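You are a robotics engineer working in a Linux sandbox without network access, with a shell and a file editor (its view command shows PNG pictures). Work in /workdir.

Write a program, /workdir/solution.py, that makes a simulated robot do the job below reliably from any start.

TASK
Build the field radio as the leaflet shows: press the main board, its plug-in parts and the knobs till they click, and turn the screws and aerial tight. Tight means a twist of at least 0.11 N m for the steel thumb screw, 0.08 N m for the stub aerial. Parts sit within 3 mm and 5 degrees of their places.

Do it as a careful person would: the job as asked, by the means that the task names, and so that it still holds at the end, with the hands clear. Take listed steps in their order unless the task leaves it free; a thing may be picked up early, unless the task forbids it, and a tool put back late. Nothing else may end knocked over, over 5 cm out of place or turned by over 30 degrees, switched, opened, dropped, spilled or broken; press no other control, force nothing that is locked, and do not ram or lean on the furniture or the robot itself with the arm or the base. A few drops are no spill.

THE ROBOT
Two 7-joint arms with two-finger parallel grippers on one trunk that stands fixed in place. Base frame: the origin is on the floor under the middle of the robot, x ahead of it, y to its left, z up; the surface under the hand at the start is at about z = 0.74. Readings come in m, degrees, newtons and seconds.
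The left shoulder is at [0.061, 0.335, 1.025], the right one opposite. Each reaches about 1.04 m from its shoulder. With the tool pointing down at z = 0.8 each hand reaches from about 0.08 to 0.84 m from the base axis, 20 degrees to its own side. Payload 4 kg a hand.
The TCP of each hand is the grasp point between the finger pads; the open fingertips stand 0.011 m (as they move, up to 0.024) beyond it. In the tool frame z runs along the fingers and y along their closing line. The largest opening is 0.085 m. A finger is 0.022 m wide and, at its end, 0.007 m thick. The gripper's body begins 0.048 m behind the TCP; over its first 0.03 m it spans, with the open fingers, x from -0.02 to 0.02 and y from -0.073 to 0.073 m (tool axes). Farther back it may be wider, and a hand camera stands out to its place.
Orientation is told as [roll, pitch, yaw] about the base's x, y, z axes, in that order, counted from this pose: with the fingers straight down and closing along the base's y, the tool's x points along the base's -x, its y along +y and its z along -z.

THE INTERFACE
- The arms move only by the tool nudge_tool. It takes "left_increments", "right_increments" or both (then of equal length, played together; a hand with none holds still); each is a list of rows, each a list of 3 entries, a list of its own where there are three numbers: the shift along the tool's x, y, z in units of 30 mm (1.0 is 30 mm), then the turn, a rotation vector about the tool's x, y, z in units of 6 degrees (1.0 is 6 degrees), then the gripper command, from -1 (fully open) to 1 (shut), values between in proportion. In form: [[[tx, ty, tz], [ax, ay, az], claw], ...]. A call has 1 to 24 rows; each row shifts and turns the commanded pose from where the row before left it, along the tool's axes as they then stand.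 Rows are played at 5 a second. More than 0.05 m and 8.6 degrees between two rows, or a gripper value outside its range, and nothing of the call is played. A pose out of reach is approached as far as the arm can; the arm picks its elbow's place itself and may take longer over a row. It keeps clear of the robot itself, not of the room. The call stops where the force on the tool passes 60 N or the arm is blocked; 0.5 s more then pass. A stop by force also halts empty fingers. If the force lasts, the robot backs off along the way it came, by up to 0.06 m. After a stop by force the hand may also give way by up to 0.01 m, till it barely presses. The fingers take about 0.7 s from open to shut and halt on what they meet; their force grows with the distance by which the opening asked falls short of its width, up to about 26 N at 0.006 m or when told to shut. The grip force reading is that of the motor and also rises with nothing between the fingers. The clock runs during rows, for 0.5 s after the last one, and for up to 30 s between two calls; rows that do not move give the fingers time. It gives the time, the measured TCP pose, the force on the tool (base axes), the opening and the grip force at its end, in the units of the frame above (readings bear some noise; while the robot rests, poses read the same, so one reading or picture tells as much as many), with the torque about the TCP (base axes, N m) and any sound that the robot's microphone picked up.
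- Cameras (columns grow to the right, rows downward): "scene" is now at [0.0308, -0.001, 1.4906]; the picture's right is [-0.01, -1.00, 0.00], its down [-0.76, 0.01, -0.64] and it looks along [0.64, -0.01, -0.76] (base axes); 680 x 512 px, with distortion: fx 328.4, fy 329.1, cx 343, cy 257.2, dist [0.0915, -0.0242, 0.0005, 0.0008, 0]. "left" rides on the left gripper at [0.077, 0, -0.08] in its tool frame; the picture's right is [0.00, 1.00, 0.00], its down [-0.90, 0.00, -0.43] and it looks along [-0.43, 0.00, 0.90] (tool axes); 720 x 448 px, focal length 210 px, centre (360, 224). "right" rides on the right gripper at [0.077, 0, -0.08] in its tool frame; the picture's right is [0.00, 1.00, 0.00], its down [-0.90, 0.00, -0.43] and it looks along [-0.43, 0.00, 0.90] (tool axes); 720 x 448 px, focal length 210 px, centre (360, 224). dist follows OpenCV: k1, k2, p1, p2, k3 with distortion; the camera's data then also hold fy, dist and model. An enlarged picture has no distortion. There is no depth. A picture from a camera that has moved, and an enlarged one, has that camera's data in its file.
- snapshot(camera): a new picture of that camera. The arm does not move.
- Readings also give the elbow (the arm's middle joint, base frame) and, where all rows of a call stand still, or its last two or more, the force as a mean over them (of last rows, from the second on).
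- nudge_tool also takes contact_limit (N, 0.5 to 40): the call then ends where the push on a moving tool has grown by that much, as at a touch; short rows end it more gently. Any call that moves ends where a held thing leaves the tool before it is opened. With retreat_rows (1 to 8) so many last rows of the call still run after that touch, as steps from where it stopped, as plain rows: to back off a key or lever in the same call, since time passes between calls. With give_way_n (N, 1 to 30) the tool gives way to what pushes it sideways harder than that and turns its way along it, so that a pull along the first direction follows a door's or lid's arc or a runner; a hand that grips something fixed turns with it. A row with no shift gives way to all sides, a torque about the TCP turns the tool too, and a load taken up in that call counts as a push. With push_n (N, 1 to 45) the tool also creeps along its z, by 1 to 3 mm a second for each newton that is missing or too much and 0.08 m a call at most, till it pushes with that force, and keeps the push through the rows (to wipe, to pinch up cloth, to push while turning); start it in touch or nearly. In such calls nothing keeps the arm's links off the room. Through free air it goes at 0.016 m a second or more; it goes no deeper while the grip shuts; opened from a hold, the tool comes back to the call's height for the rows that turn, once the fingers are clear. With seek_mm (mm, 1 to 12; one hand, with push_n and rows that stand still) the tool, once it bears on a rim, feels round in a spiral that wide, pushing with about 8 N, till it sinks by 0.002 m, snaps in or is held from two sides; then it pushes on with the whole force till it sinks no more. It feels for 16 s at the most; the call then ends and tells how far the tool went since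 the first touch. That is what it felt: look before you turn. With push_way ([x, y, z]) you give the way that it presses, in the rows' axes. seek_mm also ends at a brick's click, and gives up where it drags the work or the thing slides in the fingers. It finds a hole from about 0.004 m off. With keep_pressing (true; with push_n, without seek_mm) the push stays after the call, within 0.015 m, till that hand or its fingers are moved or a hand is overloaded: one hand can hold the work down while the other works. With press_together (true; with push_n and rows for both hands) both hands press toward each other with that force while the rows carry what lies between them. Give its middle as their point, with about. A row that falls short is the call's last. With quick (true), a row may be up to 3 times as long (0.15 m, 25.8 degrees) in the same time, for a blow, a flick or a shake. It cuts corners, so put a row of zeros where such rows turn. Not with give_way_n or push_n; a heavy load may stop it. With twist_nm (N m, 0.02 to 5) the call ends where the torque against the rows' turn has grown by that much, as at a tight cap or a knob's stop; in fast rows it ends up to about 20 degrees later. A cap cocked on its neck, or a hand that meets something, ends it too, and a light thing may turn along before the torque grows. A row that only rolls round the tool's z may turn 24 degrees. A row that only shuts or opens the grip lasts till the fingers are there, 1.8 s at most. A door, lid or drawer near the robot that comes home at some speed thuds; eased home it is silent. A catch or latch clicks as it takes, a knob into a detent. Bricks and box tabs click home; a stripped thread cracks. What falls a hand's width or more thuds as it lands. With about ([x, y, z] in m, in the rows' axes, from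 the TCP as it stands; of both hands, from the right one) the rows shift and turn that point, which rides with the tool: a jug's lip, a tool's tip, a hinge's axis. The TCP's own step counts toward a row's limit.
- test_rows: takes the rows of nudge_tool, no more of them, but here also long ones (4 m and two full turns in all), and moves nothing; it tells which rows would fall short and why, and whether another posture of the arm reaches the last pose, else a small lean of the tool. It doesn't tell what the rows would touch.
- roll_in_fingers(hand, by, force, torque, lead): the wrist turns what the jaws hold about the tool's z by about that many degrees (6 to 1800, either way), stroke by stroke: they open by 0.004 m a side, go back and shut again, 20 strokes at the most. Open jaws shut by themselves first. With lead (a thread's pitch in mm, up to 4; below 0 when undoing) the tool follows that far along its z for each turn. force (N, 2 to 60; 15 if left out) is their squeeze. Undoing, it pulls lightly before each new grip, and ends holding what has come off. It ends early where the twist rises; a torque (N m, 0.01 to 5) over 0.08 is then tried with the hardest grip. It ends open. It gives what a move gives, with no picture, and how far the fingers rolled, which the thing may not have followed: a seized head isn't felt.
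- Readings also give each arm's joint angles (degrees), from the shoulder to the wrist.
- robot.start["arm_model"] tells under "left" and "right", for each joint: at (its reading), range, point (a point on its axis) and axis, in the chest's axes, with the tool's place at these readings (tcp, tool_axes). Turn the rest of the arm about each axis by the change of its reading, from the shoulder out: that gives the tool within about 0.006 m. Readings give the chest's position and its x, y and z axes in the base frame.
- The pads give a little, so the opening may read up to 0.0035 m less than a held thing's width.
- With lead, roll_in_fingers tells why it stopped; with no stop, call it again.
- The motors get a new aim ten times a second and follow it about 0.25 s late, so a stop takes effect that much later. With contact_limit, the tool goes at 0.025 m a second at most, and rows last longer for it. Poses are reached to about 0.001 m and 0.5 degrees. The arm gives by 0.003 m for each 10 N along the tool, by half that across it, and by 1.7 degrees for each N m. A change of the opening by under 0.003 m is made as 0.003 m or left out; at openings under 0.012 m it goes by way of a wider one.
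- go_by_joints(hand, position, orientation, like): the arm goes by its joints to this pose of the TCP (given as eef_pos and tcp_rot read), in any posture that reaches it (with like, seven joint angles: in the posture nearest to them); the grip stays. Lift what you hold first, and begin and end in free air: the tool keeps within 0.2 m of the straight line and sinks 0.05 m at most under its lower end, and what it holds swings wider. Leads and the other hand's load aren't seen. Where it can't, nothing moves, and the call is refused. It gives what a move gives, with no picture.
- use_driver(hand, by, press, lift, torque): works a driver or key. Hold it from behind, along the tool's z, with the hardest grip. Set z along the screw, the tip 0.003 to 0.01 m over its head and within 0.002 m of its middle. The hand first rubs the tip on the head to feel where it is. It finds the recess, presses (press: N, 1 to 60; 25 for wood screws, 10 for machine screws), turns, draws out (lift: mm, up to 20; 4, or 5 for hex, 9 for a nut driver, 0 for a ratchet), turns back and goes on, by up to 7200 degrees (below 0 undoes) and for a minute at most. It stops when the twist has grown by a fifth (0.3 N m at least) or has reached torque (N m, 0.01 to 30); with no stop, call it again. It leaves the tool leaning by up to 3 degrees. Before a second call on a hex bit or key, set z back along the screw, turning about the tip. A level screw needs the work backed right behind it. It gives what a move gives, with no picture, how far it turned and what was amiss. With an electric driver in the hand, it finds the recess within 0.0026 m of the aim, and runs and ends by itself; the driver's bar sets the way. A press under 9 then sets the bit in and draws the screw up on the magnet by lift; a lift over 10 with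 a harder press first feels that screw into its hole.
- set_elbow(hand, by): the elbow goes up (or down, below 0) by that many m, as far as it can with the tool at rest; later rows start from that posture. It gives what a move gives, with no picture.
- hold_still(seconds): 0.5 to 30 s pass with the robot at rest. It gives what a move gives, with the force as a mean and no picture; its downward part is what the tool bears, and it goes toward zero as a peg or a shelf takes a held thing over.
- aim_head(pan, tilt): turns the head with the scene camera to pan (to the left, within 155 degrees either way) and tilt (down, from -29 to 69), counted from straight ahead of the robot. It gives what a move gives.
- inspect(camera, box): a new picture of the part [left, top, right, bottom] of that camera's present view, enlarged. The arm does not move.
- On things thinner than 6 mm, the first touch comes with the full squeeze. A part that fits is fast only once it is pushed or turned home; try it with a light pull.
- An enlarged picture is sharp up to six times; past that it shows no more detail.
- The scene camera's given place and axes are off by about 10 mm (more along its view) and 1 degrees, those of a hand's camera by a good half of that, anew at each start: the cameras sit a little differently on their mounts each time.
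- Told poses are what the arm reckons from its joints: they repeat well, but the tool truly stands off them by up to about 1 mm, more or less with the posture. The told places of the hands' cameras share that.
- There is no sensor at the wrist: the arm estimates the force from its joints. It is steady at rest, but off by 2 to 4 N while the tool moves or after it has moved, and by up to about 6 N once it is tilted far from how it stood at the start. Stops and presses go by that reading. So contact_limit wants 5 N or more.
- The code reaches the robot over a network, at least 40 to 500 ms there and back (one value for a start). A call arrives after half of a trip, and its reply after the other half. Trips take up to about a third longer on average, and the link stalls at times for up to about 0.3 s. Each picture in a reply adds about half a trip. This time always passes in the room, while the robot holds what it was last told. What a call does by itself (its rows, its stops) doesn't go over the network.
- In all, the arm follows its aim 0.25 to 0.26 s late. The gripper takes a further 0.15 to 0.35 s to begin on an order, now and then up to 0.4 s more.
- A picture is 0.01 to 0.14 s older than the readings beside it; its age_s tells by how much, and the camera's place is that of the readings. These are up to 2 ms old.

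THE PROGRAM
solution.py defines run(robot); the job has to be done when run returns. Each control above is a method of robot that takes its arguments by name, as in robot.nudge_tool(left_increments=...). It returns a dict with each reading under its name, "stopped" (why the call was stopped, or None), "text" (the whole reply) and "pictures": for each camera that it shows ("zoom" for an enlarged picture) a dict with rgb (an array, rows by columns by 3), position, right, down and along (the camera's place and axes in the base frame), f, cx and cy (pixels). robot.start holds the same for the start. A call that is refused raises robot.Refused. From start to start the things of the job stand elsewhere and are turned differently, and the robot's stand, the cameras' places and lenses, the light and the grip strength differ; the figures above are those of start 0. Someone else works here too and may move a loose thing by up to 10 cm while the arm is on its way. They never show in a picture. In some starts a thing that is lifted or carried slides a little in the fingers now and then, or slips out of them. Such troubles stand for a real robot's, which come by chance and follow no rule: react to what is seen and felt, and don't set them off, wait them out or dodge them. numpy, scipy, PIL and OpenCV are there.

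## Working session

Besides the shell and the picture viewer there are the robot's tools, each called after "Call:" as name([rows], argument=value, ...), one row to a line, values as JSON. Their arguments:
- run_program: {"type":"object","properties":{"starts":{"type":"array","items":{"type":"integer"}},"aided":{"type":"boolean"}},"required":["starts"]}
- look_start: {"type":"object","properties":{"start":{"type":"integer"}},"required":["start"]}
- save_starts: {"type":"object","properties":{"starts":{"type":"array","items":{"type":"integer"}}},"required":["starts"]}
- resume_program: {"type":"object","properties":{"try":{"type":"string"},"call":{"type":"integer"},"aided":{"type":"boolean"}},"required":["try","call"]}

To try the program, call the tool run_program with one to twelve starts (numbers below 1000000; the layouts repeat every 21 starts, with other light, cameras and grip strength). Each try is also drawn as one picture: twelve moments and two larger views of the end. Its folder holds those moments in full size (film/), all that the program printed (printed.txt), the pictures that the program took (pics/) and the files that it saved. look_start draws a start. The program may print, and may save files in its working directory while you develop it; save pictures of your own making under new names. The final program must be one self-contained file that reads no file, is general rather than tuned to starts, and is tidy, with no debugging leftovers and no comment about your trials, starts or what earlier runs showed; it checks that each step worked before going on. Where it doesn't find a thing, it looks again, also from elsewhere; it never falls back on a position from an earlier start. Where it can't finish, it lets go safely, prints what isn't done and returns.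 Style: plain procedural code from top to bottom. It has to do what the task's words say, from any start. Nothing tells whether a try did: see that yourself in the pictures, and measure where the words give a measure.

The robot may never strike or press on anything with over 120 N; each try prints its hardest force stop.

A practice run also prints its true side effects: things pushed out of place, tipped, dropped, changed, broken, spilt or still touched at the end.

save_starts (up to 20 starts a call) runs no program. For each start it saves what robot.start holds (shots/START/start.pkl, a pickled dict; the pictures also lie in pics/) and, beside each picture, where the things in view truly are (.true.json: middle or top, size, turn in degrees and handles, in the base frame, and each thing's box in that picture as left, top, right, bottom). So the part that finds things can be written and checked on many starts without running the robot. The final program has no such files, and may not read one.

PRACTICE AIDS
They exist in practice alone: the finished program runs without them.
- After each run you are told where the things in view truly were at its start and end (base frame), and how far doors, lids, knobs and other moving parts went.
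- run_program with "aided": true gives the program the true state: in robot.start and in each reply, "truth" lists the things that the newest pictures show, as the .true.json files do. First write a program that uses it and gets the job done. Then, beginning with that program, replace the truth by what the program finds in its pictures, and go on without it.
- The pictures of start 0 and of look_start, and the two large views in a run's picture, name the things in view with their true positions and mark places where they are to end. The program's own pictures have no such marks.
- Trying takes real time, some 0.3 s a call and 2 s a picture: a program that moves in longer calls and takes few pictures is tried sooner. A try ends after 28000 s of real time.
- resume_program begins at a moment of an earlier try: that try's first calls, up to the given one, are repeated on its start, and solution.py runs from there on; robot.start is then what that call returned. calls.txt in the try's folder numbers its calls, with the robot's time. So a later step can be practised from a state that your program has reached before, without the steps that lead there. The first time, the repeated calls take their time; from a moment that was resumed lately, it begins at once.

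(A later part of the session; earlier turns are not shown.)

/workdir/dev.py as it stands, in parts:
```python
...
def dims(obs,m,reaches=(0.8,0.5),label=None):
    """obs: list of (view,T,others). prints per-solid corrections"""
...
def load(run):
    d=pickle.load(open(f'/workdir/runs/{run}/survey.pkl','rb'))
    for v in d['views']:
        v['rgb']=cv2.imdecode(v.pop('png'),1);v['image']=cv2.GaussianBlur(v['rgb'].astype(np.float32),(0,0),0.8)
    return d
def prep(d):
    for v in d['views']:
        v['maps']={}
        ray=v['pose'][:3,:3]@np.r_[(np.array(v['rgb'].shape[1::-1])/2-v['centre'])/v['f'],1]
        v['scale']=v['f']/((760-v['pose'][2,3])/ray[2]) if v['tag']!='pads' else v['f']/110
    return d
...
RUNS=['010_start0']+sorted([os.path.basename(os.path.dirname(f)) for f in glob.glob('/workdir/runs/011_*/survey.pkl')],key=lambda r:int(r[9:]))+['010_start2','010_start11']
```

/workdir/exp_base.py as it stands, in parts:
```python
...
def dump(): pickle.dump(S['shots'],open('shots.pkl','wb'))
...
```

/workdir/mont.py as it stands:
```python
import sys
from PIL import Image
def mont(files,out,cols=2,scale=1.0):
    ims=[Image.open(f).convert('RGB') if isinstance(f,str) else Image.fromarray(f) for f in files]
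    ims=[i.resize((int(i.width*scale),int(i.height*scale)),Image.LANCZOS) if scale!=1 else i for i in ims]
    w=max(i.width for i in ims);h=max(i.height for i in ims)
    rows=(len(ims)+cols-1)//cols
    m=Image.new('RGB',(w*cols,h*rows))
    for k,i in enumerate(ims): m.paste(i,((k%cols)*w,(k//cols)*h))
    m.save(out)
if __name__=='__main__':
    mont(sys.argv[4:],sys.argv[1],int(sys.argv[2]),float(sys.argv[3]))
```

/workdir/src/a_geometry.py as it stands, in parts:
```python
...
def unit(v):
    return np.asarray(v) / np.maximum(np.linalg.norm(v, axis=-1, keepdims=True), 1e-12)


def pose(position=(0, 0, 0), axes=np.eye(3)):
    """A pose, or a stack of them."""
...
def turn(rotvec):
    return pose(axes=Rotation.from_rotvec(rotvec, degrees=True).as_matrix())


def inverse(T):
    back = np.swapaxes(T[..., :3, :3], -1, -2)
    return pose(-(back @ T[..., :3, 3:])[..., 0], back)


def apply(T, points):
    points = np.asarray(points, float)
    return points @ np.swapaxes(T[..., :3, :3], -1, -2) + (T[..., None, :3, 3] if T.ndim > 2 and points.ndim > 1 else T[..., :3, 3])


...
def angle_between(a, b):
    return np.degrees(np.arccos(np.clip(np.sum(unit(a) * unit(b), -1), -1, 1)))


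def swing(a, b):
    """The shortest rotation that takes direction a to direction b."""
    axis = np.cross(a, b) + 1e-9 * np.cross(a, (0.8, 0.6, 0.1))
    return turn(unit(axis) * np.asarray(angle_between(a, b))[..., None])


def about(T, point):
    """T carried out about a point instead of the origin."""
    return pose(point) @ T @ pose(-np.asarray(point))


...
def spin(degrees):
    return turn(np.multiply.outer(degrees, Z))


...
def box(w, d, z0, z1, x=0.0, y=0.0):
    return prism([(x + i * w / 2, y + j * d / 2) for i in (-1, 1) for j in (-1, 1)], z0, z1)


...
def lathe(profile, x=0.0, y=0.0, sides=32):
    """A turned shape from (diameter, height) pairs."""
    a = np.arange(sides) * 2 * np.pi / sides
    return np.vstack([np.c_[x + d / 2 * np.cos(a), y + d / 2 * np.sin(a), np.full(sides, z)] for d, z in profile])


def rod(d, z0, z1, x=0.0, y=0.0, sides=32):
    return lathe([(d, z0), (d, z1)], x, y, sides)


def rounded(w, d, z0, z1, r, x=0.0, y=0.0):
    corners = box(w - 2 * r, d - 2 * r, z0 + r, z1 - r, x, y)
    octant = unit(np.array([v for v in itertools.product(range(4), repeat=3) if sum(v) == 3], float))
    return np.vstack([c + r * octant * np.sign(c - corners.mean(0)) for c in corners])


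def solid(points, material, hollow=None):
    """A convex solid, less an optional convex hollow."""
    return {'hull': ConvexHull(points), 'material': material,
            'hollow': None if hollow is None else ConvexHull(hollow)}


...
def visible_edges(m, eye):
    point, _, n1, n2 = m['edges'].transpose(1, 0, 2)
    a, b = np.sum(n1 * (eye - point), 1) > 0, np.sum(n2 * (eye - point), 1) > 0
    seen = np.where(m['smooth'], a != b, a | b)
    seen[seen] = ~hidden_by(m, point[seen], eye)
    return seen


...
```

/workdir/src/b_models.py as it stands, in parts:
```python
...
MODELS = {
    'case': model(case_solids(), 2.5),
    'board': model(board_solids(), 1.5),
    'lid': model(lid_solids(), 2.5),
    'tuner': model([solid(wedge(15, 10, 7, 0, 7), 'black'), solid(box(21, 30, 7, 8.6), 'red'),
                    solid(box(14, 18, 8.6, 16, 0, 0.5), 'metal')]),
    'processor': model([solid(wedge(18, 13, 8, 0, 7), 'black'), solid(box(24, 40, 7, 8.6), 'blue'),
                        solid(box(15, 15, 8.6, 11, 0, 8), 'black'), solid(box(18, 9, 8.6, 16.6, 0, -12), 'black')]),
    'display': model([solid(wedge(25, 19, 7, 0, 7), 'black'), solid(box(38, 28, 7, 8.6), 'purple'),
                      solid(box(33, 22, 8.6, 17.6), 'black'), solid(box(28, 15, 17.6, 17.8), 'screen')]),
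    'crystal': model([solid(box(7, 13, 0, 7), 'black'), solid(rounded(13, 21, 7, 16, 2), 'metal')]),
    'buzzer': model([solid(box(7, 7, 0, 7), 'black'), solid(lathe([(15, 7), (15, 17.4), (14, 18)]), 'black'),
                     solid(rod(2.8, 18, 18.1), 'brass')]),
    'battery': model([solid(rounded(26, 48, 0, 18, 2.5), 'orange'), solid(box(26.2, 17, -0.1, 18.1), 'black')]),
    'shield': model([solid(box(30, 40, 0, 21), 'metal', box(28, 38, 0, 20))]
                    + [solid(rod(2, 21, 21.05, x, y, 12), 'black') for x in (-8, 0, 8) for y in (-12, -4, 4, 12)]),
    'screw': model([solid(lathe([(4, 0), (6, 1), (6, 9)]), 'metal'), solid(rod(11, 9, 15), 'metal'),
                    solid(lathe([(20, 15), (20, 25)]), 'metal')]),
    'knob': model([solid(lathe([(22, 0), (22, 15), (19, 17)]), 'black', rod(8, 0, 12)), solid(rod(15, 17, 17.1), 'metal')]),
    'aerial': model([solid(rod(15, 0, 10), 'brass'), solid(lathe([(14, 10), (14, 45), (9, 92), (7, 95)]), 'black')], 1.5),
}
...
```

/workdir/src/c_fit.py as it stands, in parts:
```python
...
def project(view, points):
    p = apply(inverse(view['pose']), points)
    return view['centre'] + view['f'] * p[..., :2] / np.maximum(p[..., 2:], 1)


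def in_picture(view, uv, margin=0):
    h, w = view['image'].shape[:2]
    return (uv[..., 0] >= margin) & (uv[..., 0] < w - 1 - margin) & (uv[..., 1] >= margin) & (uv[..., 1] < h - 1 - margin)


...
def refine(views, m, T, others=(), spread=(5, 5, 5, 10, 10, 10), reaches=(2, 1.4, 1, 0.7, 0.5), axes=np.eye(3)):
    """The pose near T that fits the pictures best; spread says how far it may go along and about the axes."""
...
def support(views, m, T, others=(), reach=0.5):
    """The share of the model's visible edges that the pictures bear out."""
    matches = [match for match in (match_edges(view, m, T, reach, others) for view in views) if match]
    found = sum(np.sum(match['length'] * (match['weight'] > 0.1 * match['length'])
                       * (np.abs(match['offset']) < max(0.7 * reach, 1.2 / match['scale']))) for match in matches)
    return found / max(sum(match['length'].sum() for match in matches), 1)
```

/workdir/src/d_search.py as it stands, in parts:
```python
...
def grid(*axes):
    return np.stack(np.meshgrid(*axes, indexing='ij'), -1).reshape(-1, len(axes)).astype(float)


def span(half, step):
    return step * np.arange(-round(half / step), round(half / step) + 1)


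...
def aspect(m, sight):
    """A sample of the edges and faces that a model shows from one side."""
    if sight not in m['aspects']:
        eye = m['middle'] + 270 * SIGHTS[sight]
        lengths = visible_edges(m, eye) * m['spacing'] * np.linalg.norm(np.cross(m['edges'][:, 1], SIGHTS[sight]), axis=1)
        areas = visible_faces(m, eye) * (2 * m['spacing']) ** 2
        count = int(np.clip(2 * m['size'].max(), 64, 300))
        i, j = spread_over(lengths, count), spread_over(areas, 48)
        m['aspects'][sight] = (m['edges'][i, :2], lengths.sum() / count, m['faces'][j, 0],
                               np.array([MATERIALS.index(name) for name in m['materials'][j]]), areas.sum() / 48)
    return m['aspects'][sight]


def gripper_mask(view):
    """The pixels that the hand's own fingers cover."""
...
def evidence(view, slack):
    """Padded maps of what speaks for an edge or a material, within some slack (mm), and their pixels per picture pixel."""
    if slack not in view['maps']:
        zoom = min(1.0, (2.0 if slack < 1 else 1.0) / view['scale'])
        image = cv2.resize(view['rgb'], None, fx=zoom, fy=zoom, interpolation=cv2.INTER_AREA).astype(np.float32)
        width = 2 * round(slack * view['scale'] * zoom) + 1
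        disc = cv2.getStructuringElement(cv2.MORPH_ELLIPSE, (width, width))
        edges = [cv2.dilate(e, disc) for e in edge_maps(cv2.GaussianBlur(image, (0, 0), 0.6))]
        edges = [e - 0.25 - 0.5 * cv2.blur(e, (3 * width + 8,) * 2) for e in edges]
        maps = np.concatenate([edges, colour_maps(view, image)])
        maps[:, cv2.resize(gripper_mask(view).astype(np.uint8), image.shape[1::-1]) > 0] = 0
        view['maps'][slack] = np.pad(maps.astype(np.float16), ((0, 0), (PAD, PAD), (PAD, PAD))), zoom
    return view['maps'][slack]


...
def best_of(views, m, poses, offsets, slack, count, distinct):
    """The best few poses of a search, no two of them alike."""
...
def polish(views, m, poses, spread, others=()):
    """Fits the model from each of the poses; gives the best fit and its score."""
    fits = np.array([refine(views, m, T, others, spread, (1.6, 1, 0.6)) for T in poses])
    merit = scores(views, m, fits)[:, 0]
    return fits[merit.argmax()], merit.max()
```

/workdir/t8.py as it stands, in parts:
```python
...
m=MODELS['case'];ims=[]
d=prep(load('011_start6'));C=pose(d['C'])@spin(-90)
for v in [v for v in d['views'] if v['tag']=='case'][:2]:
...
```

```bash
cd /workdir && cat >> src/d_search.py <<'E'


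def attitudes(m):
    """Every way the model may lie, evenly spaced, with its middle over the origin and its lowest point on z = 0."""
    if m['round']:
        ups = apply(turn(np.outer(np.arange(0, 181, 15), Y)), Z)
    else:
        ups = grid(*[range(-2, 3)] * 3)
        ups = unit(ups[np.abs(ups).max(1) == 2])
    poses = (spin(np.arange(0, 360, 15))[:, None] @ swing(ups, Z) @ pose(-m['middle'])).reshape(-1, 4, 4)
    return pose(-np.outer(apply(poses, m['corners'])[..., 2].min(1), Z)) @ poses


def views_of(views, point, count=3):
    """The views that show a point best."""
    def worth(view):
        uv = project(view, point + 12 * np.vstack([np.eye(3), -np.eye(3)]))
        shown = in_picture(view, uv)
        return np.sum(~view['mask'][tuple(uv[shown].round().astype(int).T[::-1])]) * view['scale'] ** 0.2

    return [view for view in sorted(views, key=worth, reverse=True)[:count] if worth(view) > 3.5]
E
python - <<'E'
s=open('/workdir/src/d_search.py').read()
s=s.replace("cv2.resize(gripper_mask(view).astype(np.uint8)","cv2.resize(view['mask'].astype(np.uint8)")
open('/workdir/src/d_search.py','w').write(s)
s=open('/workdir/src/b_models.py').read()
s=s.replace("solid(rod(2.8, 18, 18.1), 'brass')])","solid(rod(2.8, 18, 18.1), 'brass')])")
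s=s.replace("solid(lathe([(20, 15), (20, 25)]), 'metal')]),","solid(lathe([(20, 15), (20, 25)]), 'metal')], is_round=True),")
s=s.replace("solid(rod(15, 17, 17.1), 'metal')]),","solid(rod(15, 17, 17.1), 'metal')], is_round=True),")
s=s.replace("(7, 95)]), 'black')], 1.5),","(7, 95)]), 'black')], 1.5, True),")
open('/workdir/src/b_models.py','w').write(s)
E
cat >> dev.py <<'E'
NAMES={'battery':'battery','lid':'lid','board':'main board','tuner':'tuner','processor':'processor','display':'display','crystal':'crystal','buzzer':'buzzer','shield':'shield','screw':'screw','knob':'knob','aerial':'aerial'}
def loadcal(r):
    d=load(r);cal=pickle.load(open('/workdir/cal.pkl','rb'))[r]
    for v in d['views']: v['pose']=v['told']@cal[v['hand']][0]
    prep(d)
    for v in d['views']: v['mask']=gripper_mask(v)
    d['case']={h:cal[h][1] for h in cal}
    d['things']=[(k,np.array(t['centre'])*1000,t) for t in d['truth'] for k,n in NAMES.items() if n in t['name']]
    return d
def crop(v,m,T,size=60,px=200,draw=True):
    c=project(v,apply(T,m['middle']));k=px/(size*v['f']/np.linalg.norm(apply(T,m['middle'])-v['pose'][:3,3]))
    M=np.array([[k,0,px/2-k*c[0]],[0,k,px/2-k*c[1]]]);im=cv2.warpAffine(v['rgb'],M,(px,px),flags=cv2.INTER_CUBIC)
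    if draw:
        i=visible_edges(m,apply(inverse(T),v['pose'][:3,3]))
        for u in (project(v,apply(T,m['edges'][i,0]))-c)*k+px/2: cv2.circle(im,(int(round(u[0]*4)),int(round(u[1]*4))),2,(255,0,255),-1,cv2.LINE_AA,2)
    return im
E
cat > t9.py <<'E'
from dev import *
import dev,time,os
dev.MATERIALS=sorted({n for m in MODELS.values() for n in m['materials']})
dev.colour_maps=lambda v,im:np.zeros((len(dev.MATERIALS),)+im.shape[:2])
fits={}
for r in RUNS:
    if r=='011_start6': continue
    d=loadcal(r);sv=[v for v in d['views'] if v['tag']=='survey'];fits[r]=[];t0=time.time()
    for k,c,t in d['things']:
        m=MODELS[k]
        vs=views_of(sv,c);vs=[v for v in vs if v['hand']==vs[0]['hand']]
        if not vs: print('unseen',r,k,c);continue
        if t['tilt']==0: P=(pose(c)@spin(t['yaw'])@pose(-m['middle']))[None]
        else:
            P=attitudes(m);P=P[np.abs(angle_between(P[:,:3,2],Z)-t['tilt'])<16];P=pose(c-apply(P,m['middle']))@P
        T,s=polish(vs,m,best_of(vs,m,P,grid(span(3,1),span(3,1),span(2,2)),1,6,1.5),(2,2,2,6,6,6))
        fits[r].append((k,T,t,s,support(vs,m,T),[sv.index(v) if 0 else [i for i,w in enumerate(d['views']) if w is v][0] for v in vs]))
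    print(r,round(time.time()-t0,1),' '.join(f'{k[:4]}:{sp:.2f}/{np.linalg.norm(apply(T,MODELS[k]["middle"])-np.array(t["centre"])*1000):.1f}' for k,T,t,s,sp,_ in fits[r]))
pickle.dump(fits,open('fits.pkl','wb'))
E
python t9.py
```

```text
010_start0 4.5 batt:0.64/1.0 lid:0.87/3.7 boar:0.75/1.1 tune:0.84/1.8 proc:0.72/1.6 disp:0.51/3.0 crys:0.78/1.9 buzz:0.49/1.6 shie:0.82/1.8 scre:0.59/1.8 scre:0.63/1.2 scre:0.62/2.2 scre:0.69/1.1 knob:0.71/3.1 knob:0.40/0.8 knob:0.91/1.6
011_start1 4.3 batt:0.66/1.9 lid:0.87/2.4 boar:0.79/1.2 tune:0.69/2.2 proc:0.68/0.4 disp:0.75/0.9 crys:0.63/1.1 shie:0.72/2.9 scre:0.63/2.6 scre:0.57/2.8 scre:0.64/1.3 scre:0.54/2.7 knob:0.74/2.0 knob:0.66/2.4 knob:0.86/1.0 aeri:0.61/2.1 buzz:0.84/1.8
011_start3 3.4 batt:0.61/2.1 lid:0.87/3.1 boar:0.74/1.7 tune:0.61/1.9 proc:0.65/1.1 disp:0.88/2.7 crys:0.71/2.3 buzz:0.88/1.9 shie:0.78/2.3 scre:0.43/1.4 scre:0.65/1.1 scre:0.58/1.9 scre:0.49/2.8 knob:0.94/1.0 knob:0.91/0.6 knob:0.89/2.2
011_start4 4.2 batt:0.84/1.0 lid:0.78/2.4 boar:0.78/0.9 tune:0.62/2.8 proc:0.63/1.9 disp:0.82/1.9 crys:0.64/0.7 buzz:0.60/3.5 shie:0.89/0.9 scre:0.40/4.0 scre:0.34/3.5 scre:0.39/4.7 scre:0.61/1.0 knob:0.69/4.5 knob:0.59/3.2 knob:0.70/2.3
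011_start5 4.0 batt:0.79/0.4 lid:0.88/2.5 boar:0.81/0.7 tune:0.69/1.7 proc:0.69/0.7 disp:0.71/1.5 crys:0.57/1.4 buzz:0.90/1.4 shie:0.80/1.8 scre:0.64/1.1 scre:0.62/2.0 scre:0.54/0.9 scre:0.64/1.3 knob:0.83/1.5 knob:0.98/1.5 knob:0.90/1.6
011_start7 3.3 batt:0.71/1.0 lid:0.87/3.1 boar:0.77/0.9 tune:0.65/1.2 proc:0.42/3.0 disp:0.73/1.5 crys:0.69/3.3 buzz:0.64/2.0 shie:0.65/2.1 scre:0.49/2.5 scre:0.49/1.4 scre:0.64/2.0 scre:0.70/2.1 knob:0.52/2.0 knob:0.44/2.9 knob:0.95/2.9
011_start8 4.0 batt:0.70/1.3 lid:0.84/2.3 boar:0.74/0.9 tune:0.64/0.3 proc:0.63/1.5 disp:0.48/3.2 crys:0.65/1.1 buzz:0.84/1.7 shie:0.63/1.5 scre:0.49/5.4 scre:0.48/2.6 scre:0.33/1.0 scre:0.40/3.3 knob:0.76/1.5 knob:0.60/3.1 knob:0.62/1.3
011_start9 3.5 batt:0.86/1.8 lid:0.85/2.9 boar:0.83/1.2 tune:0.61/0.4 proc:0.78/1.0 disp:0.76/0.3 crys:0.63/1.7 buzz:0.89/0.3 shie:0.73/0.3 scre:0.65/0.7 scre:0.65/2.0 scre:0.50/1.2 scre:0.58/0.7 knob:0.84/0.3 knob:0.68/3.4 knob:0.93/3.0
011_start10 3.6 batt:0.57/2.0 lid:0.87/3.2 boar:0.67/1.3 tune:0.57/2.1 proc:0.74/3.3 disp:0.79/2.3 crys:0.57/2.2 buzz:0.91/2.4 shie:0.64/1.7 scre:0.54/1.3 scre:0.66/1.5 scre:0.60/1.8 scre:0.73/2.8 knob:0.85/1.6 knob:0.89/1.5 knob:0.84/2.6
011_start12 3.7 batt:0.60/3.1 lid:0.79/2.1 boar:0.80/1.1 tune:0.86/1.7 proc:0.76/1.2 disp:0.83/1.3 crys:0.86/2.2 buzz:0.88/1.6 shie:0.80/1.6 scre:0.61/2.2 scre:0.53/1.2 scre:0.58/1.2 scre:0.49/1.6 knob:0.49/3.8 knob:0.93/1.4 knob:0.95/1.9
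011_start13 3.9 batt:0.66/1.6 lid:0.88/2.5 boar:0.72/0.9 tune:0.80/1.4 proc:0.79/2.2 disp:0.77/2.3 crys:0.54/1.6 buzz:0.94/1.2 shie:0.90/2.4 scre:0.65/2.3 scre:0.67/2.2 scre:0.57/2.6 scre:0.56/2.8 knob:0.89/2.6 knob:0.93/2.7 knob:0.95/2.2
011_start14 3.7 batt:0.83/1.1 lid:0.82/2.4 boar:0.79/0.9 tune:0.76/0.7 proc:0.47/3.3 disp:0.53/3.5 crys:0.51/3.6 buzz:0.81/2.6 shie:0.79/2.9 scre:0.36/2.8 scre:0.60/3.7 scre:0.54/1.9 scre:0.52/1.9 knob:0.82/3.7 knob:0.86/3.7 knob:0.67/3.5
010_start2 3.7 batt:0.59/2.3 lid:0.64/3.5 boar:0.74/2.3 tune:0.53/3.8 proc:0.71/2.0 disp:0.74/2.2 crys:0.41/1.5 buzz:0.88/2.2 shie:0.81/1.9 scre:0.58/1.6 scre:0.63/2.2 scre:0.53/0.2 scre:0.56/4.0 knob:0.85/2.6 knob:0.72/2.4 knob:0.51/0.9
010_start11 3.7 batt:0.58/1.1 lid:0.88/2.5 boar:0.71/0.6 tune:0.74/2.2 proc:0.73/0.9 disp:0.76/0.8 crys:0.57/1.3 buzz:0.82/2.7 shie:0.81/1.0 scre:0.55/2.2 scre:0.51/2.7 scre:0.55/1.7 scre:0.46/1.9 knob:0.95/0.8 knob:0.88/0.8 knob:0.86/3.0
```

```bash
cd /workdir && cat > t10.py <<'E'
from dev import *
import sys
fits=pickle.load(open('fits.pkl','rb'))
ims={k:[] for k in MODELS}
for r in ['011_start5','011_start9','011_start12','011_start13']:
    d=loadcal(r)
    for k,T,t,s,sp,vi in fits[r]:
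        if len(ims[k])<8 and (k not in('screw','knob') or t['tilt'] or len(ims[k])<4):
            v=d['views'][vi[0]]
            ims[k]+=[crop(v,MODELS[k],T,52 if k!='aerial' else 110,200,False),crop(v,MODELS[k],T,52 if k!='aerial' else 110,200)]
mont(sum([(ims[k]+[np.zeros((200,200,3),np.uint8)]*8)[:8] for k in ('tuner','processor','display','crystal','screw','knob')],[]),'v/a.png',8)
E
python t10.py; cat e1.py | head -60
```

```text
def run(robot):
    begin(robot)
    TR={}
    go('left',PARK['left']);go('right',PARK['right'])
    for t in robot.start['truth']+robot.snapshot(camera='scene')['truth']: TR.setdefault(t['name'].split()[-1] if 'module' not in t['name'] else t['name'].split()[1],t)
    C=lambda n:np.array(TR[n]['centre'])*1000
    def pick(h,n,zt,yaw,w,at=None):
        c=C(n) if at is None else at;best=None
        for tilt in range(0,50,4):
            for fl in (0,180):
                for sg in (1,-1):
                    T=shift(c[0],c[1],zt)@turn([0,0,yaw+fl])@DOWN@turn([0,sg*tilt,0])@shift(0,0,-23)
                    if best is None and stretch(h,shift(0,0,90)@T)<722: best=T
        if best is None: print('no reach',n);return None
        T=best;S['claw'][h]=claw_for(w+24)
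        if not go(h,shift(0,0,90)@T): return None
        line(h,T,20);grip(h,0);print(n,state(h));line(h,shift(0,0,120)@T,30)
        shot(h,apply(tool(h),[0,0,22]),5,n+' own')
        return T
    def putback(h,T,w):
        go(h,shift(0,0,150)@T);line(h,shift(0,0,10)@T,30);line(h,shift(0,0,0.5)@T,5);grip(h,w+20);line(h,shift(0,0,140)@T)
    def show(h,n,dist=130,z=5,angles=((0,0),(0,50),(90,50),(90,85),(0,85))):
        o='left' if h=='right' else 'right';sg=1 if h=='right' else -1
        P=np.array([480,0,980.])
        if not S.get('posed'):
            go(o,view_pose(P,90*sg,5,dist+30,True,32));S['posed']=1
        for roll,a in angles:
            T=pose(P)@turn([0,0,-sg*a])@pose(axes=np.array([[0,0,1],[sg,0,0],[0,sg,0]]).T)@turn([0,0,roll*sg])@shift(0,0,-22)
            if go(h,T): shot(o,P,z,f'{n} {roll} {a}')
    if abs(C('battery')[0]-583)<1:   # start 1: fingers, board, lid, battery, case details
        h='right'
        go(h,shift(600,-100,880)@DOWN)
        for w in (85,60,40,20,0):
            grip(h,w);shot(h,apply(tool(h),[0,0,10]),2 if w>50 else 4,f'fingers {w}')
        for w in (85,30,0):
            grip(h,w);show(h,f'hand {w}',z=1.5,angles=((0,85),(90,85)))
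        go('right',PARK['right']);S['posed']=0
        h='left'
        for n,zt,yaw,w,at,dist,z in(('battery',755,176,26,None,130,4),('board',763,90,56,None,190,2),('lid',785,90,12,np.array([780,325]),230,1.8)):
            go(h,PARK[h])
            T=pick(h,n,zt,yaw,w,at)
            if T is not None:
                S['posed']=0;show(h,n,dist,z,((0,0),(0,40),(90,40)));putback(h,T,w)
    elif abs(C('battery')[0]-553)<1:  # start 0: details
        case=shift(705,20,752)@turn([0,0,-90]);board=shift(645,295,766)@turn([0,0,-90]);lid=shift(770,300,762)@turn([0,0,-90])
        def views(h,T,tag,pts,lst,dist):
            for az,el,fl in lst:
                V=view_pose(apply(T,np.mean(pts,0)),az,el,dist,fl)
                if stretch(h,V)<728 and V[2,3]>835 and go(h,V):
                    shot(h,apply(T,np.mean(pts,0)),2,tag)
                    for p in pts: shot(h,apply(T,p),6,tag+' detail')
        views('right',case,'case',[(85,0,8),(50,-30,30),(100,-50,36)],[(180,65,0),(260,60,0),(180,85,1)],190)
        views('right',pose(),'aerial',[(680,-360,780),(680,-360,820)],[(180,30,0),(90,45,0),(200,50,0)],230)
        views('right',pose(),'holders',[(790,-210,760),(730,-260,760),(790,-280,760)],[(180,65,0),(120,55,0),(220,55,0)],220)
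        views('right',pose(),'bar',[(567,-200,760),(567,-290,760)],[(180,75,0),(120,55,0),(220,55,0)],220)
        go('right',PARK['right'])
        views('left',board,'board',[(-38,0,8),(40,0,8)],[(180,85,0),(180,55,0),(100,60,0)],160)
        views('left',lid,'lid',[(83,10,10),(-20,10,30)],[(180,40,0),(230,45,0),(180,65,0)],190)
    else:
        h='right'
```

View /workdir/v/a.png

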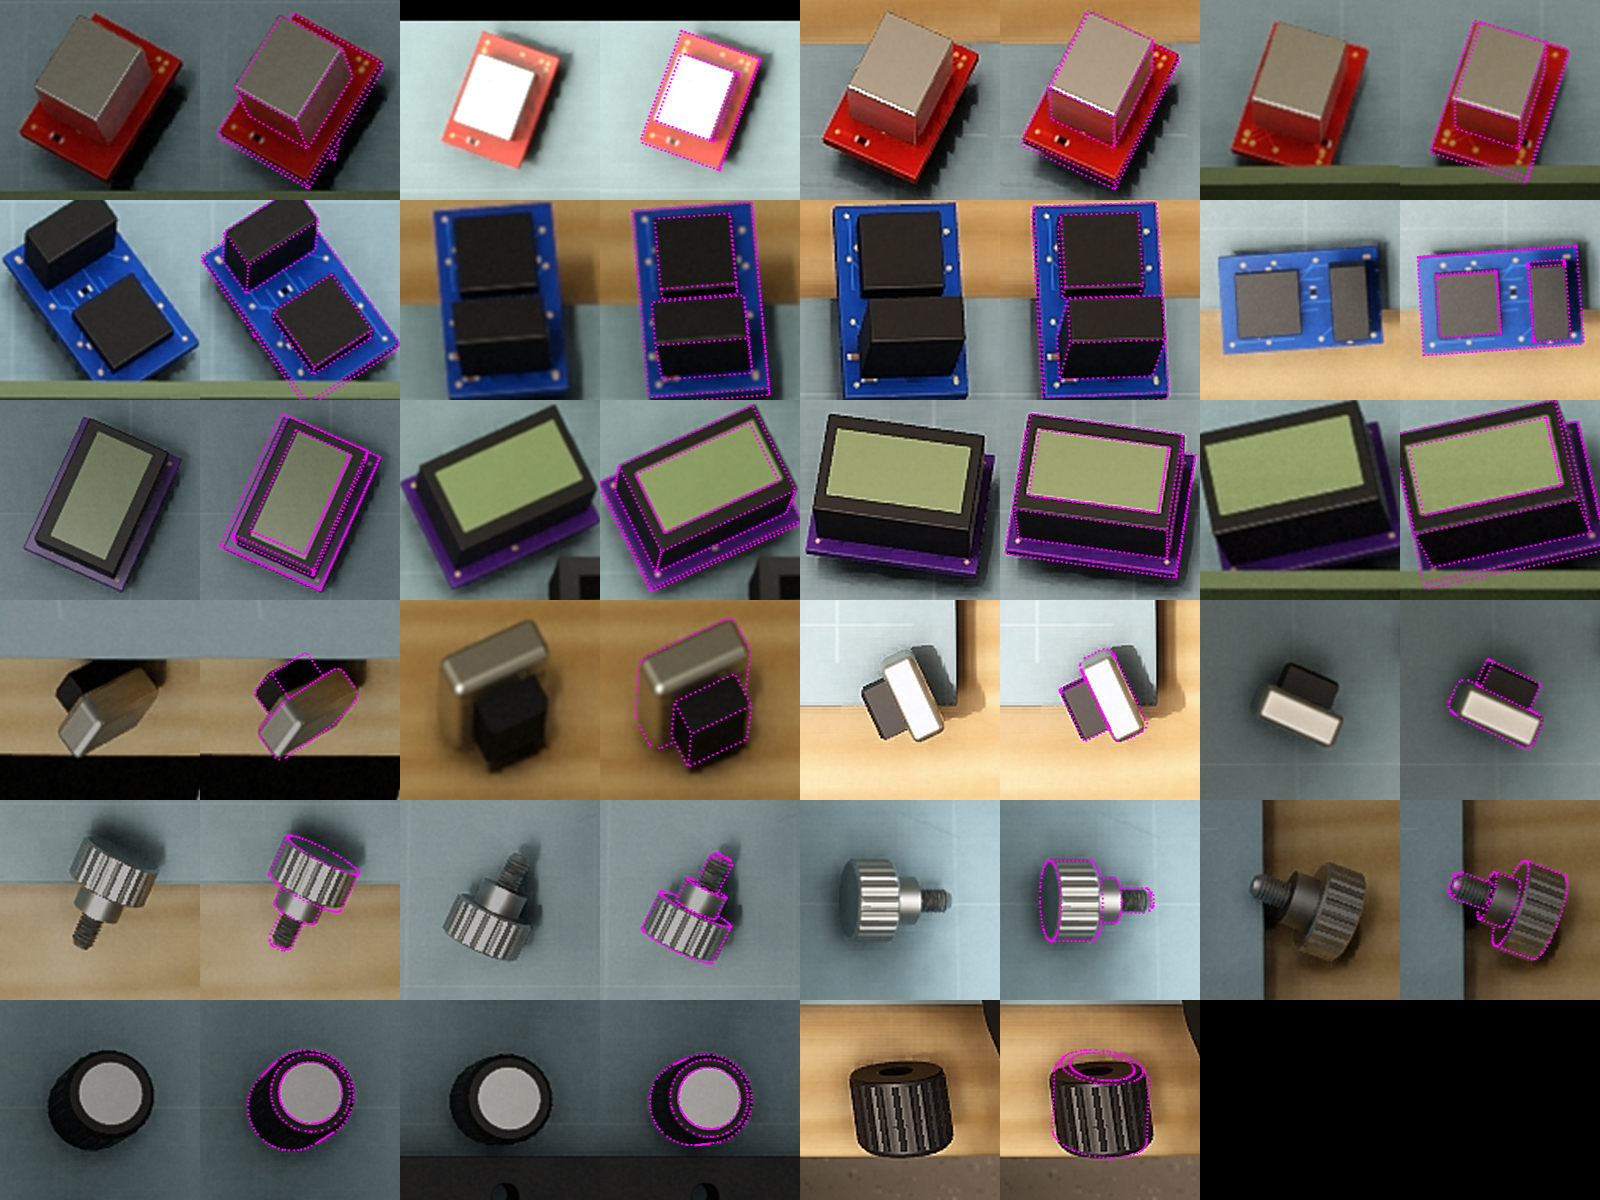

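```bash
cd /workdir && cat > t11.py <<'E'
from dev import *
import sys
fits=pickle.load(open('fits.pkl','rb'))
want=sys.argv[1:]
obs={k:[] for k in want};sz={}
for r in ['010_start0','011_start3','011_start5','011_start9','011_start10','011_start12','011_start13','010_start11','011_start1','011_start7']:
    d=loadcal(r)
    for k,T,t,s,sp,vi in fits[r]:
        if k not in want: continue
        sz[k]=t['size'];m=MODELS[k];vs=[d['views'][i] for i in vi]
        if len(vs)<2: continue
        if t['tilt']==0 and t['centre'][2]>0.757:
            c=apply(T,m['middle']);T=about(swing(T[:3,2],Z),c)@T;T[2,3]=d['case'][vs[0]['hand']][2,3]
            T=refine(vs,m,T,spread=(2,2,.3,.1,.1,4),reaches=(1.4,1,.7,.5))
        elif k in('screw','crystal'): T=refine(vs,m,T,spread=(2,2,2,4,4,4),reaches=(1.4,1,.7,.5))
        else: continue
        obs[k]+=[({a:b for a,b in v.items() if a not in('rgb','mask')},T,()) for v in vs[:2]][:max(0,24-len(obs[k]))]
for k in want:
    print(k,sz[k],len(obs[k]),np.mean([support([v],MODELS[k],T) for v,T,_ in obs[k]]).round(2));dims(obs[k],MODELS[k],(1.2,))
E
python t11.py tuner processor display crystal; python t11.py screw knob buzzer battery shield aerial
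```

```text
tuner [0.021, 0.03, 0.016] 18 0.71
 0 black  hull    n=    1 x=  -0.55?(-0.55) y=  -0.19?(-0.19) w=  14.76?(-0.24) d=   7.03?(+0.03) z0=   0.37?(+0.37) z1=   7.00?(-0.00) tap=   0.03?(+0.03)
 1 red    hull    n=  777 x=  -0.01 (-0.01) y=   0.08 (+0.08) w=  20.97 (-0.03) d=  29.93 (-0.07) z0=   7.99 (+0.99) z1=   8.40 (-0.20) tap=  -0.03 (-0.03)
 2 metal  hull    n=  458 x=   0.03 (+0.03) y=   0.23 (-0.27) w=  14.59 (+0.59) d=  17.73 (-0.27) z0=   8.65 (+0.05) z1=  15.69 (-0.31) tap=   0.03 (+0.03)
processor [0.024, 0.04, 0.017] 16 0.72
 0 black  hull    n=    4 x=  -0.47?(-0.47) y=  -0.15?(-0.15) w=  17.75?(-0.25) d=   8.10?(+0.10) z0=   0.18?(+0.18) z1=   7.00?(-0.00) tap=   0.16?(+0.16)
 1 blue   hull    n=  826 x=  -0.02 (-0.02) y=  -0.07 (-0.07) w=  23.91 (-0.09) d=  39.81 (-0.19) z0=   8.23 (+1.23) z1=   8.47 (-0.13) tap=   0.02 (+0.02)
 2 black  hull    n=  295 x=  -0.13 (-0.13) y=   8.08 (+0.08) w=  15.56 (+0.56) d=  15.68 (+0.68) z0=   8.57 (-0.03) z1=  10.85 (-0.15) tap=  -0.12 (-0.12)
 3 black  hull    n=  391 x=   0.01 (+0.01) y= -11.95 (+0.05) w=  17.89 (-0.11) d=   8.95 (-0.05) z0=   8.83 (+0.23) z1=  16.59 (-0.01) tap=  -0.09 (-0.09)
display [0.038, 0.028, 0.018] 16 0.75
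 1 purple hull    n=  508 x=  -0.08 (-0.08) y=  -0.06 (-0.06) w=  37.96 (-0.04) d=  27.93 (-0.07) z0=   7.13 (+0.13) z1=   8.22 (-0.38) tap=   0.13 (+0.13)
 2 black  hull    n=  673 x=  -0.24 (-0.24) y=  -0.01 (-0.01) w=  33.49 (+0.49) d=  21.81 (-0.19) z0=   8.50 (-0.10) z1=  17.58 (-0.02) tap=   0.06 (+0.06)
 3 screen hull    n=  848 x=  -0.19 (-0.19) y=   0.00 (+0.00) w=  28.94 (+0.94) d=  15.07 (+0.07) z0=  17.76 (+0.16) z1=  17.84 (+0.04) tap=  -0.18 (-0.18)
crystal [0.013, 0.021, 0.016] 18 0.65
 0 black  hull    n=  241 x=  -0.10 (-0.10) y=  -0.00 (-0.00) w=   6.74 (-0.26) d=  12.98 (-0.02) z0=  -0.02 (-0.02) z1=   7.12 (+0.12) tap=  -0.00 (-0.00)
 1 metal  hull    n=  215 x=  -0.02 (-0.02) y=   0.00 (+0.00) w=  13.05 (+0.05) d=  20.98 (-0.02) z0=   7.05 (+0.05) z1=  15.96 (-0.04) tap=   0.05?(+0.05)
screw [0.02, 0.02, 0.025] 24 0.59
 0 metal  hull    n=  116 x=  -0.20 (-0.20) y=  -0.00 (-0.00) w=   5.30 (-0.70) d=   5.88 (-0.12) z0=   0.14 (+0.14) z1=   8.90 (-0.10) tap=  -0.12?(-0.12)
 1 metal  hull    n=  179 x=  -0.14 (-0.14) y=   0.01 (+0.01) w=  11.22 (+0.22) d=  11.71 (+0.71) z0=   8.99 (-0.01) z1=  15.03 (+0.03) tap=  -0.06?(-0.06)
 2 metal  hull    n=  291 x=  -0.09 (-0.09) y=  -0.01 (-0.01) w=  19.84 (-0.16) d=  20.10 (+0.10) z0=  15.16 (+0.16) z1=  24.97 (-0.03) tap=   0.11?(+0.11)
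knob [0.022, 0.022, 0.017] 24 0.83
 0 black  hull    n=  885 x=  -0.03 (-0.03) y=   0.02 (+0.02) w=  22.31 (+0.31) d=  22.44 (+0.44) z0=   0.50 (+0.50) z1=  16.80 (-0.20) tap=   0.08 (+0.08)
 1 metal  hull    n=  641 x=   0.00 (+0.00) y=   0.02 (+0.02) w=  15.29 (+0.29) d=  15.27 (+0.27) z0=  17.10 (+0.10) z1=  17.05 (-0.05) tap=   0.24 (+0.24)
buzzer [0.015, 0.015, 0.018] 18 0.85
 0 black  hull    n=   17 x=  -0.23 (-0.23) y=  -0.13 (-0.13) w=   6.89?(-0.11) d=   6.99?(-0.01) z0=   0.71 (+0.71) z1=   7.00?(-0.00) tap=  -0.02?(-0.02)
 1 black  hull    n=  523 x=  -0.02 (-0.02) y=  -0.02 (-0.02) w=  15.03 (+0.03) d=  14.98 (-0.02) z0=   7.04 (+0.04) z1=  18.02 (+0.02) tap=   0.22 (+0.22)
 2 brass  hull    n=   80 x=   0.00 (+0.00) y=  -0.06 (-0.06) w=   2.68 (-0.12) d=   2.73 (-0.07) z0=  18.13 (+0.13) z1=  18.13 (+0.03) tap=   0.25?(+0.25)
battery [0.026, 0.048, 0.018] 18 0.73
 0 orange hull    n=  665 x=   0.00 (+0.00) y=   0.00 (+0.00) w=  25.94 (-0.06) d=  47.89 (-0.11) z0=  -0.77 (-0.77) z1=  18.14 (+0.14) tap=  -0.00 (-0.00)
 1 black  hull    n=  634 x=   0.02 (+0.02) y=  -0.00 (-0.00) w=  25.67 (-0.53) d=  16.24 (-0.76) z0=   0.61 (+0.71) z1=  17.61 (-0.49) tap=  -0.02 (-0.02)
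shield [0.03, 0.04, 0.021] 14 0.79
 0 metal  hull    n=  819 x=   0.01 (+0.01) y=   0.00 (+0.00) w=  29.89 (-0.11) d=  39.90 (-0.10) z0=  -0.08 (-0.08) z1=  20.85 (-0.15) tap=   0.07 (+0.07)
 1 black  hull    n=   38 x=  -7.86 (+0.14) y= -11.95 (+0.05) w=   1.45 (-0.55) d=   1.72 (-0.28) z0=  21.22 (+0.22) z1=  21.20 (+0.15) tap=  -0.08?(-0.08)
 2 black  hull    n=   37 x=  -7.92 (+0.08) y=  -3.93 (+0.07) w=   1.53 (-0.47) d=   1.75 (-0.25) z0=  21.14 (+0.14) z1=  21.19 (+0.14) tap=  -0.16?(-0.16)
 3 black  hull    n=   33 x=  -7.97 (+0.03) y=   4.04 (+0.04) w=   1.62 (-0.38) d=   1.83 (-0.17) z0=  21.18 (+0.18) z1=  21.13 (+0.08) tap=   0.01?(+0.01)
 4 black  hull    n=   37 x=  -8.03 (-0.03) y=  12.05 (+0.05) w=   1.64 (-0.36) d=   1.81 (-0.19) z0=  21.12 (+0.12) z1=  21.12 (+0.07) tap=   0.04?(+0.04)
 5 black  hull    n=   37 x=   0.05 (+0.05) y= -11.95 (+0.05) w=   1.70 (-0.30) d=   1.77 (-0.23) z0=  21.17 (+0.17) z1=  21.18 (+0.13) tap=   0.07?(+0.07)
 6 black  hull    n=   39 x=   0.00 (+0.00) y=  -3.97 (+0.03) w=   1.78 (-0.22) d=   1.82 (-0.18) z0=  21.22 (+0.22) z1=  21.16 (+0.11) tap=   0.18?(+0.18)
 7 black  hull    n=   38 x=   0.12 (+0.12) y=   4.04 (+0.04) w=   1.44 (-0.56) d=   1.82 (-0.18) z0=  21.20 (+0.20) z1=  21.17 (+0.12) tap=   0.00?(+0.00)
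 8 black  hull    n=   39 x=  -0.01 (-0.01) y=  12.08 (+0.08) w=   1.63 (-0.37) d=   1.71 (-0.29) z0=  21.08 (+0.08) z1=  21.17 (+0.12) tap=   0.24?(+0.24)
 9 black  hull    n=   38 x=   8.11 (+0.11) y= -11.95 (+0.05) w=   1.66 (-0.34) d=   1.76 (-0.24) z0=  21.20 (+0.20) z1=  21.22 (+0.17) tap=   0.13?(+0.13)
10 black  hull    n=   39 x=   8.02 (+0.02) y=  -3.97 (+0.03) w=   1.69 (-0.31) d=   1.86 (-0.14) z0=  21.25 (+0.25) z1=  21.12 (+0.07) tap=   0.21?(+0.21)
11 black  hull    n=   38 x=   7.99 (-0.01) y=   4.04 (+0.04) w=   1.71 (-0.29) d=   1.88 (-0.12) z0=  21.29 (+0.29) z1=  21.18 (+0.13) tap=   0.16?(+0.16)
12 black  hull    n=   41 x=   7.99 (-0.01) y=  12.09 (+0.09) w=   1.72 (-0.28) d=   1.76 (-0.24) z0=  21.06 (+0.06) z1=  21.10 (+0.05) tap=   0.08?(+0.08)
aerial [0.016, 0.015, 0.095] 2 0.59
 0 brass  hull    n=   18 x=  -0.03 (-0.03) y=  -0.12 (-0.12) w=  14.94 (-0.06) d=  15.16?(+0.16) z0=  -1.16?(-1.16) z1=  11.72?(+1.72) tap=  -0.14?(-0.14)
 1 black  hull    n=   45 x=   0.09 (+0.09) y=   0.09 (+0.09) w=  14.55 (+0.55) d=  13.94?(-0.06) z0=   9.78?(-0.22) z1=  94.92 (-0.08) tap=   1.23?(+1.23)
```

```bash
cd /workdir && python - <<'E'
s=open('/workdir/src/b_models.py').read()
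s=s.replace("box(14, 18, 8.6, 16, 0, 0.5)","box(14.7, 18, 8.6, 15.6)").replace("box(15, 15, 8.6, 11, 0, 8)","box(16, 16, 8.6, 11, 0, 8)")
s=s.replace("box(33, 22, 8.6, 17.6)","box(34, 22, 8.6, 17.6)").replace("box(28, 15, 17.6, 17.8)","box(29, 15, 17.6, 17.8)")
s=s.replace("box(26.2, 17, -0.1, 18.1)","rounded(26.1, 16.3 + 5, -0.05, 18.05, 2.5).clip((-99, -8.15, -99), (99, 8.15, 99))")
s=s.replace("rod(2, 21, 21.05","rod(1.8, 21, 21.05").replace("solid(rod(11, 9, 15), 'metal')","solid(rod(11.6, 9, 15), 'metal')")
open('/workdir/src/b_models.py','w').write(s)
E
cat > t12.py <<'E'
from dev import *
fits=pickle.load(open('fits.pkl','rb'))
tex={'tuner':[],'display':[],'battery':[]}
g=grid(span(25,.125),span(25,.125)).reshape(401,401,2)[:,::-1].transpose(1,0,2)
for r in fits:
    d=loadcal(r)
    for k,T,t,s,sp,vi in fits[r]:
        if k not in tex or t['tilt']: continue
        m=MODELS[k];vs=[d['views'][i] for i in vi]
        T=refine(vs,m,T,spread=(2,2,2,3,3,4),reaches=(1.4,1,.7,.5))
        v=max(vs,key=lambda v:unit(v['pose'][:3,3]-T[:3,3])[2])
        T=refine([v],m,T,spread=(2,2,.5,1,1,2),reaches=(.7,.5))
        uv=project(v,apply(T,np.dstack([g,np.full((401,401),8.6 if k!='battery' else 18)]))).astype(np.float32)
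        tex[k].append(cv2.remap(v['rgb'],uv[...,0],uv[...,1],cv2.INTER_CUBIC))
mont(tex['tuner'][:12]+tex['display'][:6]+tex['battery'][:6],'v/a.png',6,0.65)
pickle.dump(tex,open('tex.pkl','wb'))
E
python t12.py
```

```text
(no output)
```

View /workdir/v/a.png

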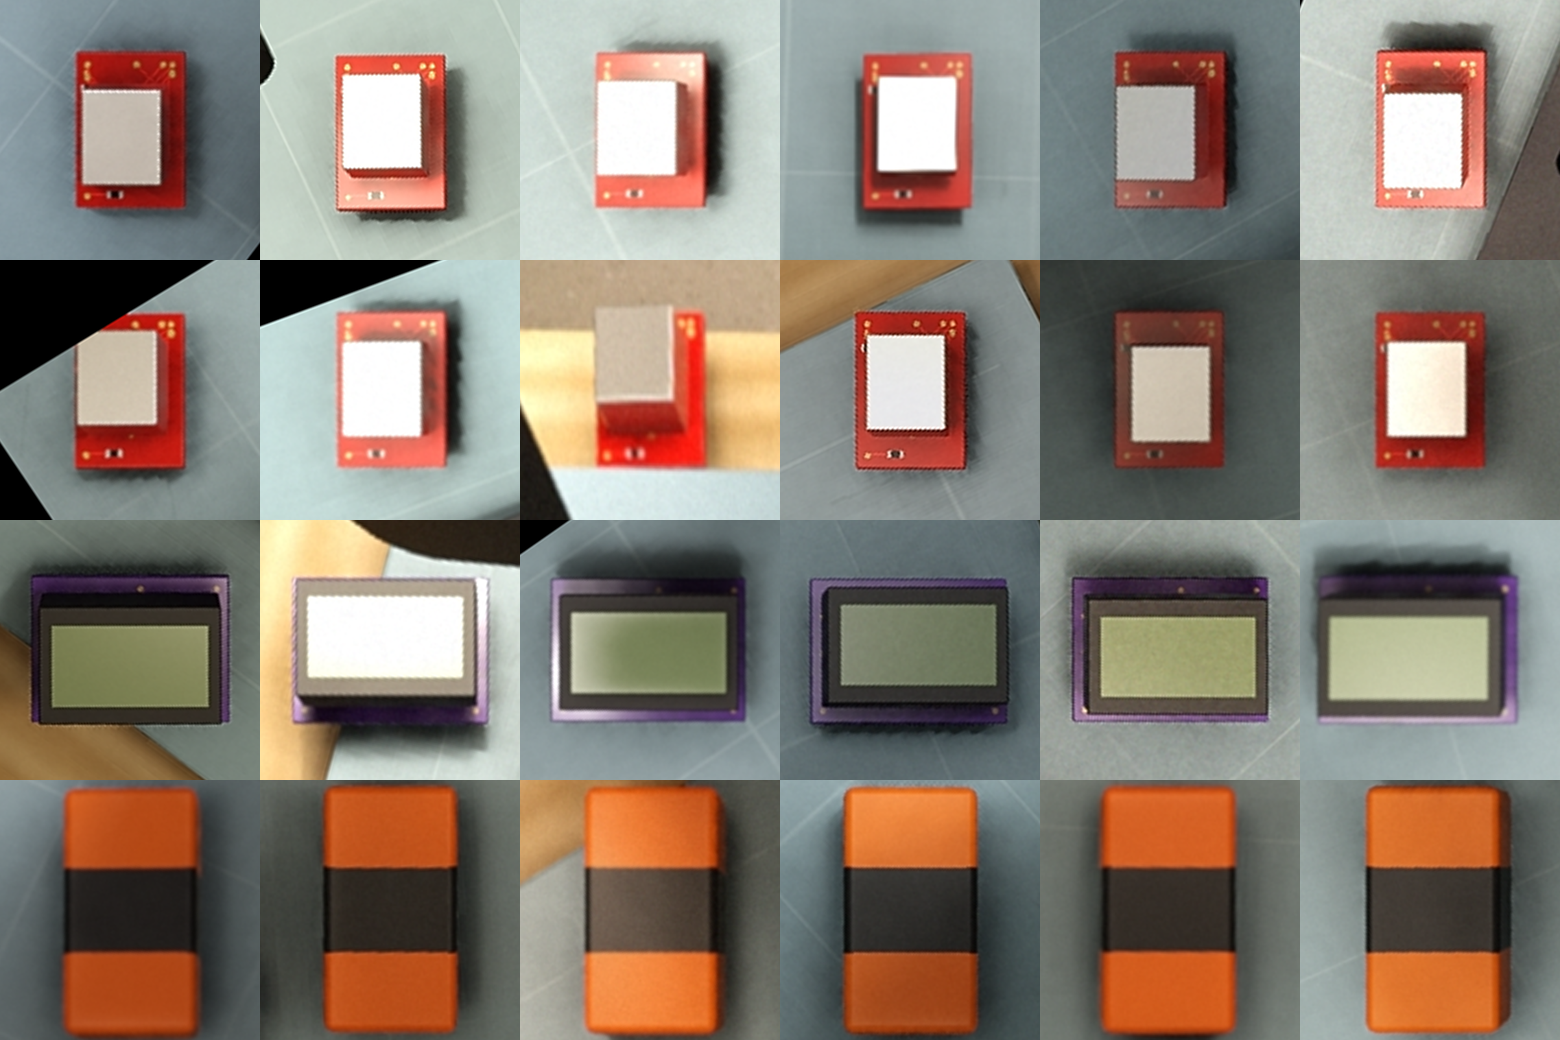

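```bash
cd /workdir && cat > t13.py <<'E'
from dev import *
tex=pickle.load(open('tex.pkl','rb'));ims=[]
for k in('tuner','display'):
    a=np.array(tex[k]).astype(np.float32)
    l=a[...,1];top=np.array([x/cv2.medianBlur(x.astype(np.uint8),31).clip(5) for x in l])
    med=np.median(top,0);ims.append(np.median(a,0).astype(np.uint8))
    n,lab,st,c=cv2.connectedComponentsWithStats((med>1.35).astype(np.uint8))
    print(k,[(round(x/8-25,1),round(25-y/8,1),int(s[4])) for (x,y),s in zip(c,st) if 15<s[4]<400])
    ims.append(cv2.cvtColor((med*90).clip(0,255).astype(np.uint8),cv2.COLOR_GRAY2RGB))
mont(ims,'v/a.png',4)
E
python t13.py | sed 's/np.float64//g'
```

```text
tuner [((-8.1), (12.6), 66), ((1.2), (12.7), 84), ((6.3), (12.7), 86), ((8.1), (11.6), 212), ((-8.2), (10.6), 72), ((-1.7), (-12.4), 92), ((-4.1), (-12.4), 74), ((-8.1), (-12.6), 89)]
display [((16.7), (11.7), 35), ((16.3), (-11.9), 29)]
```

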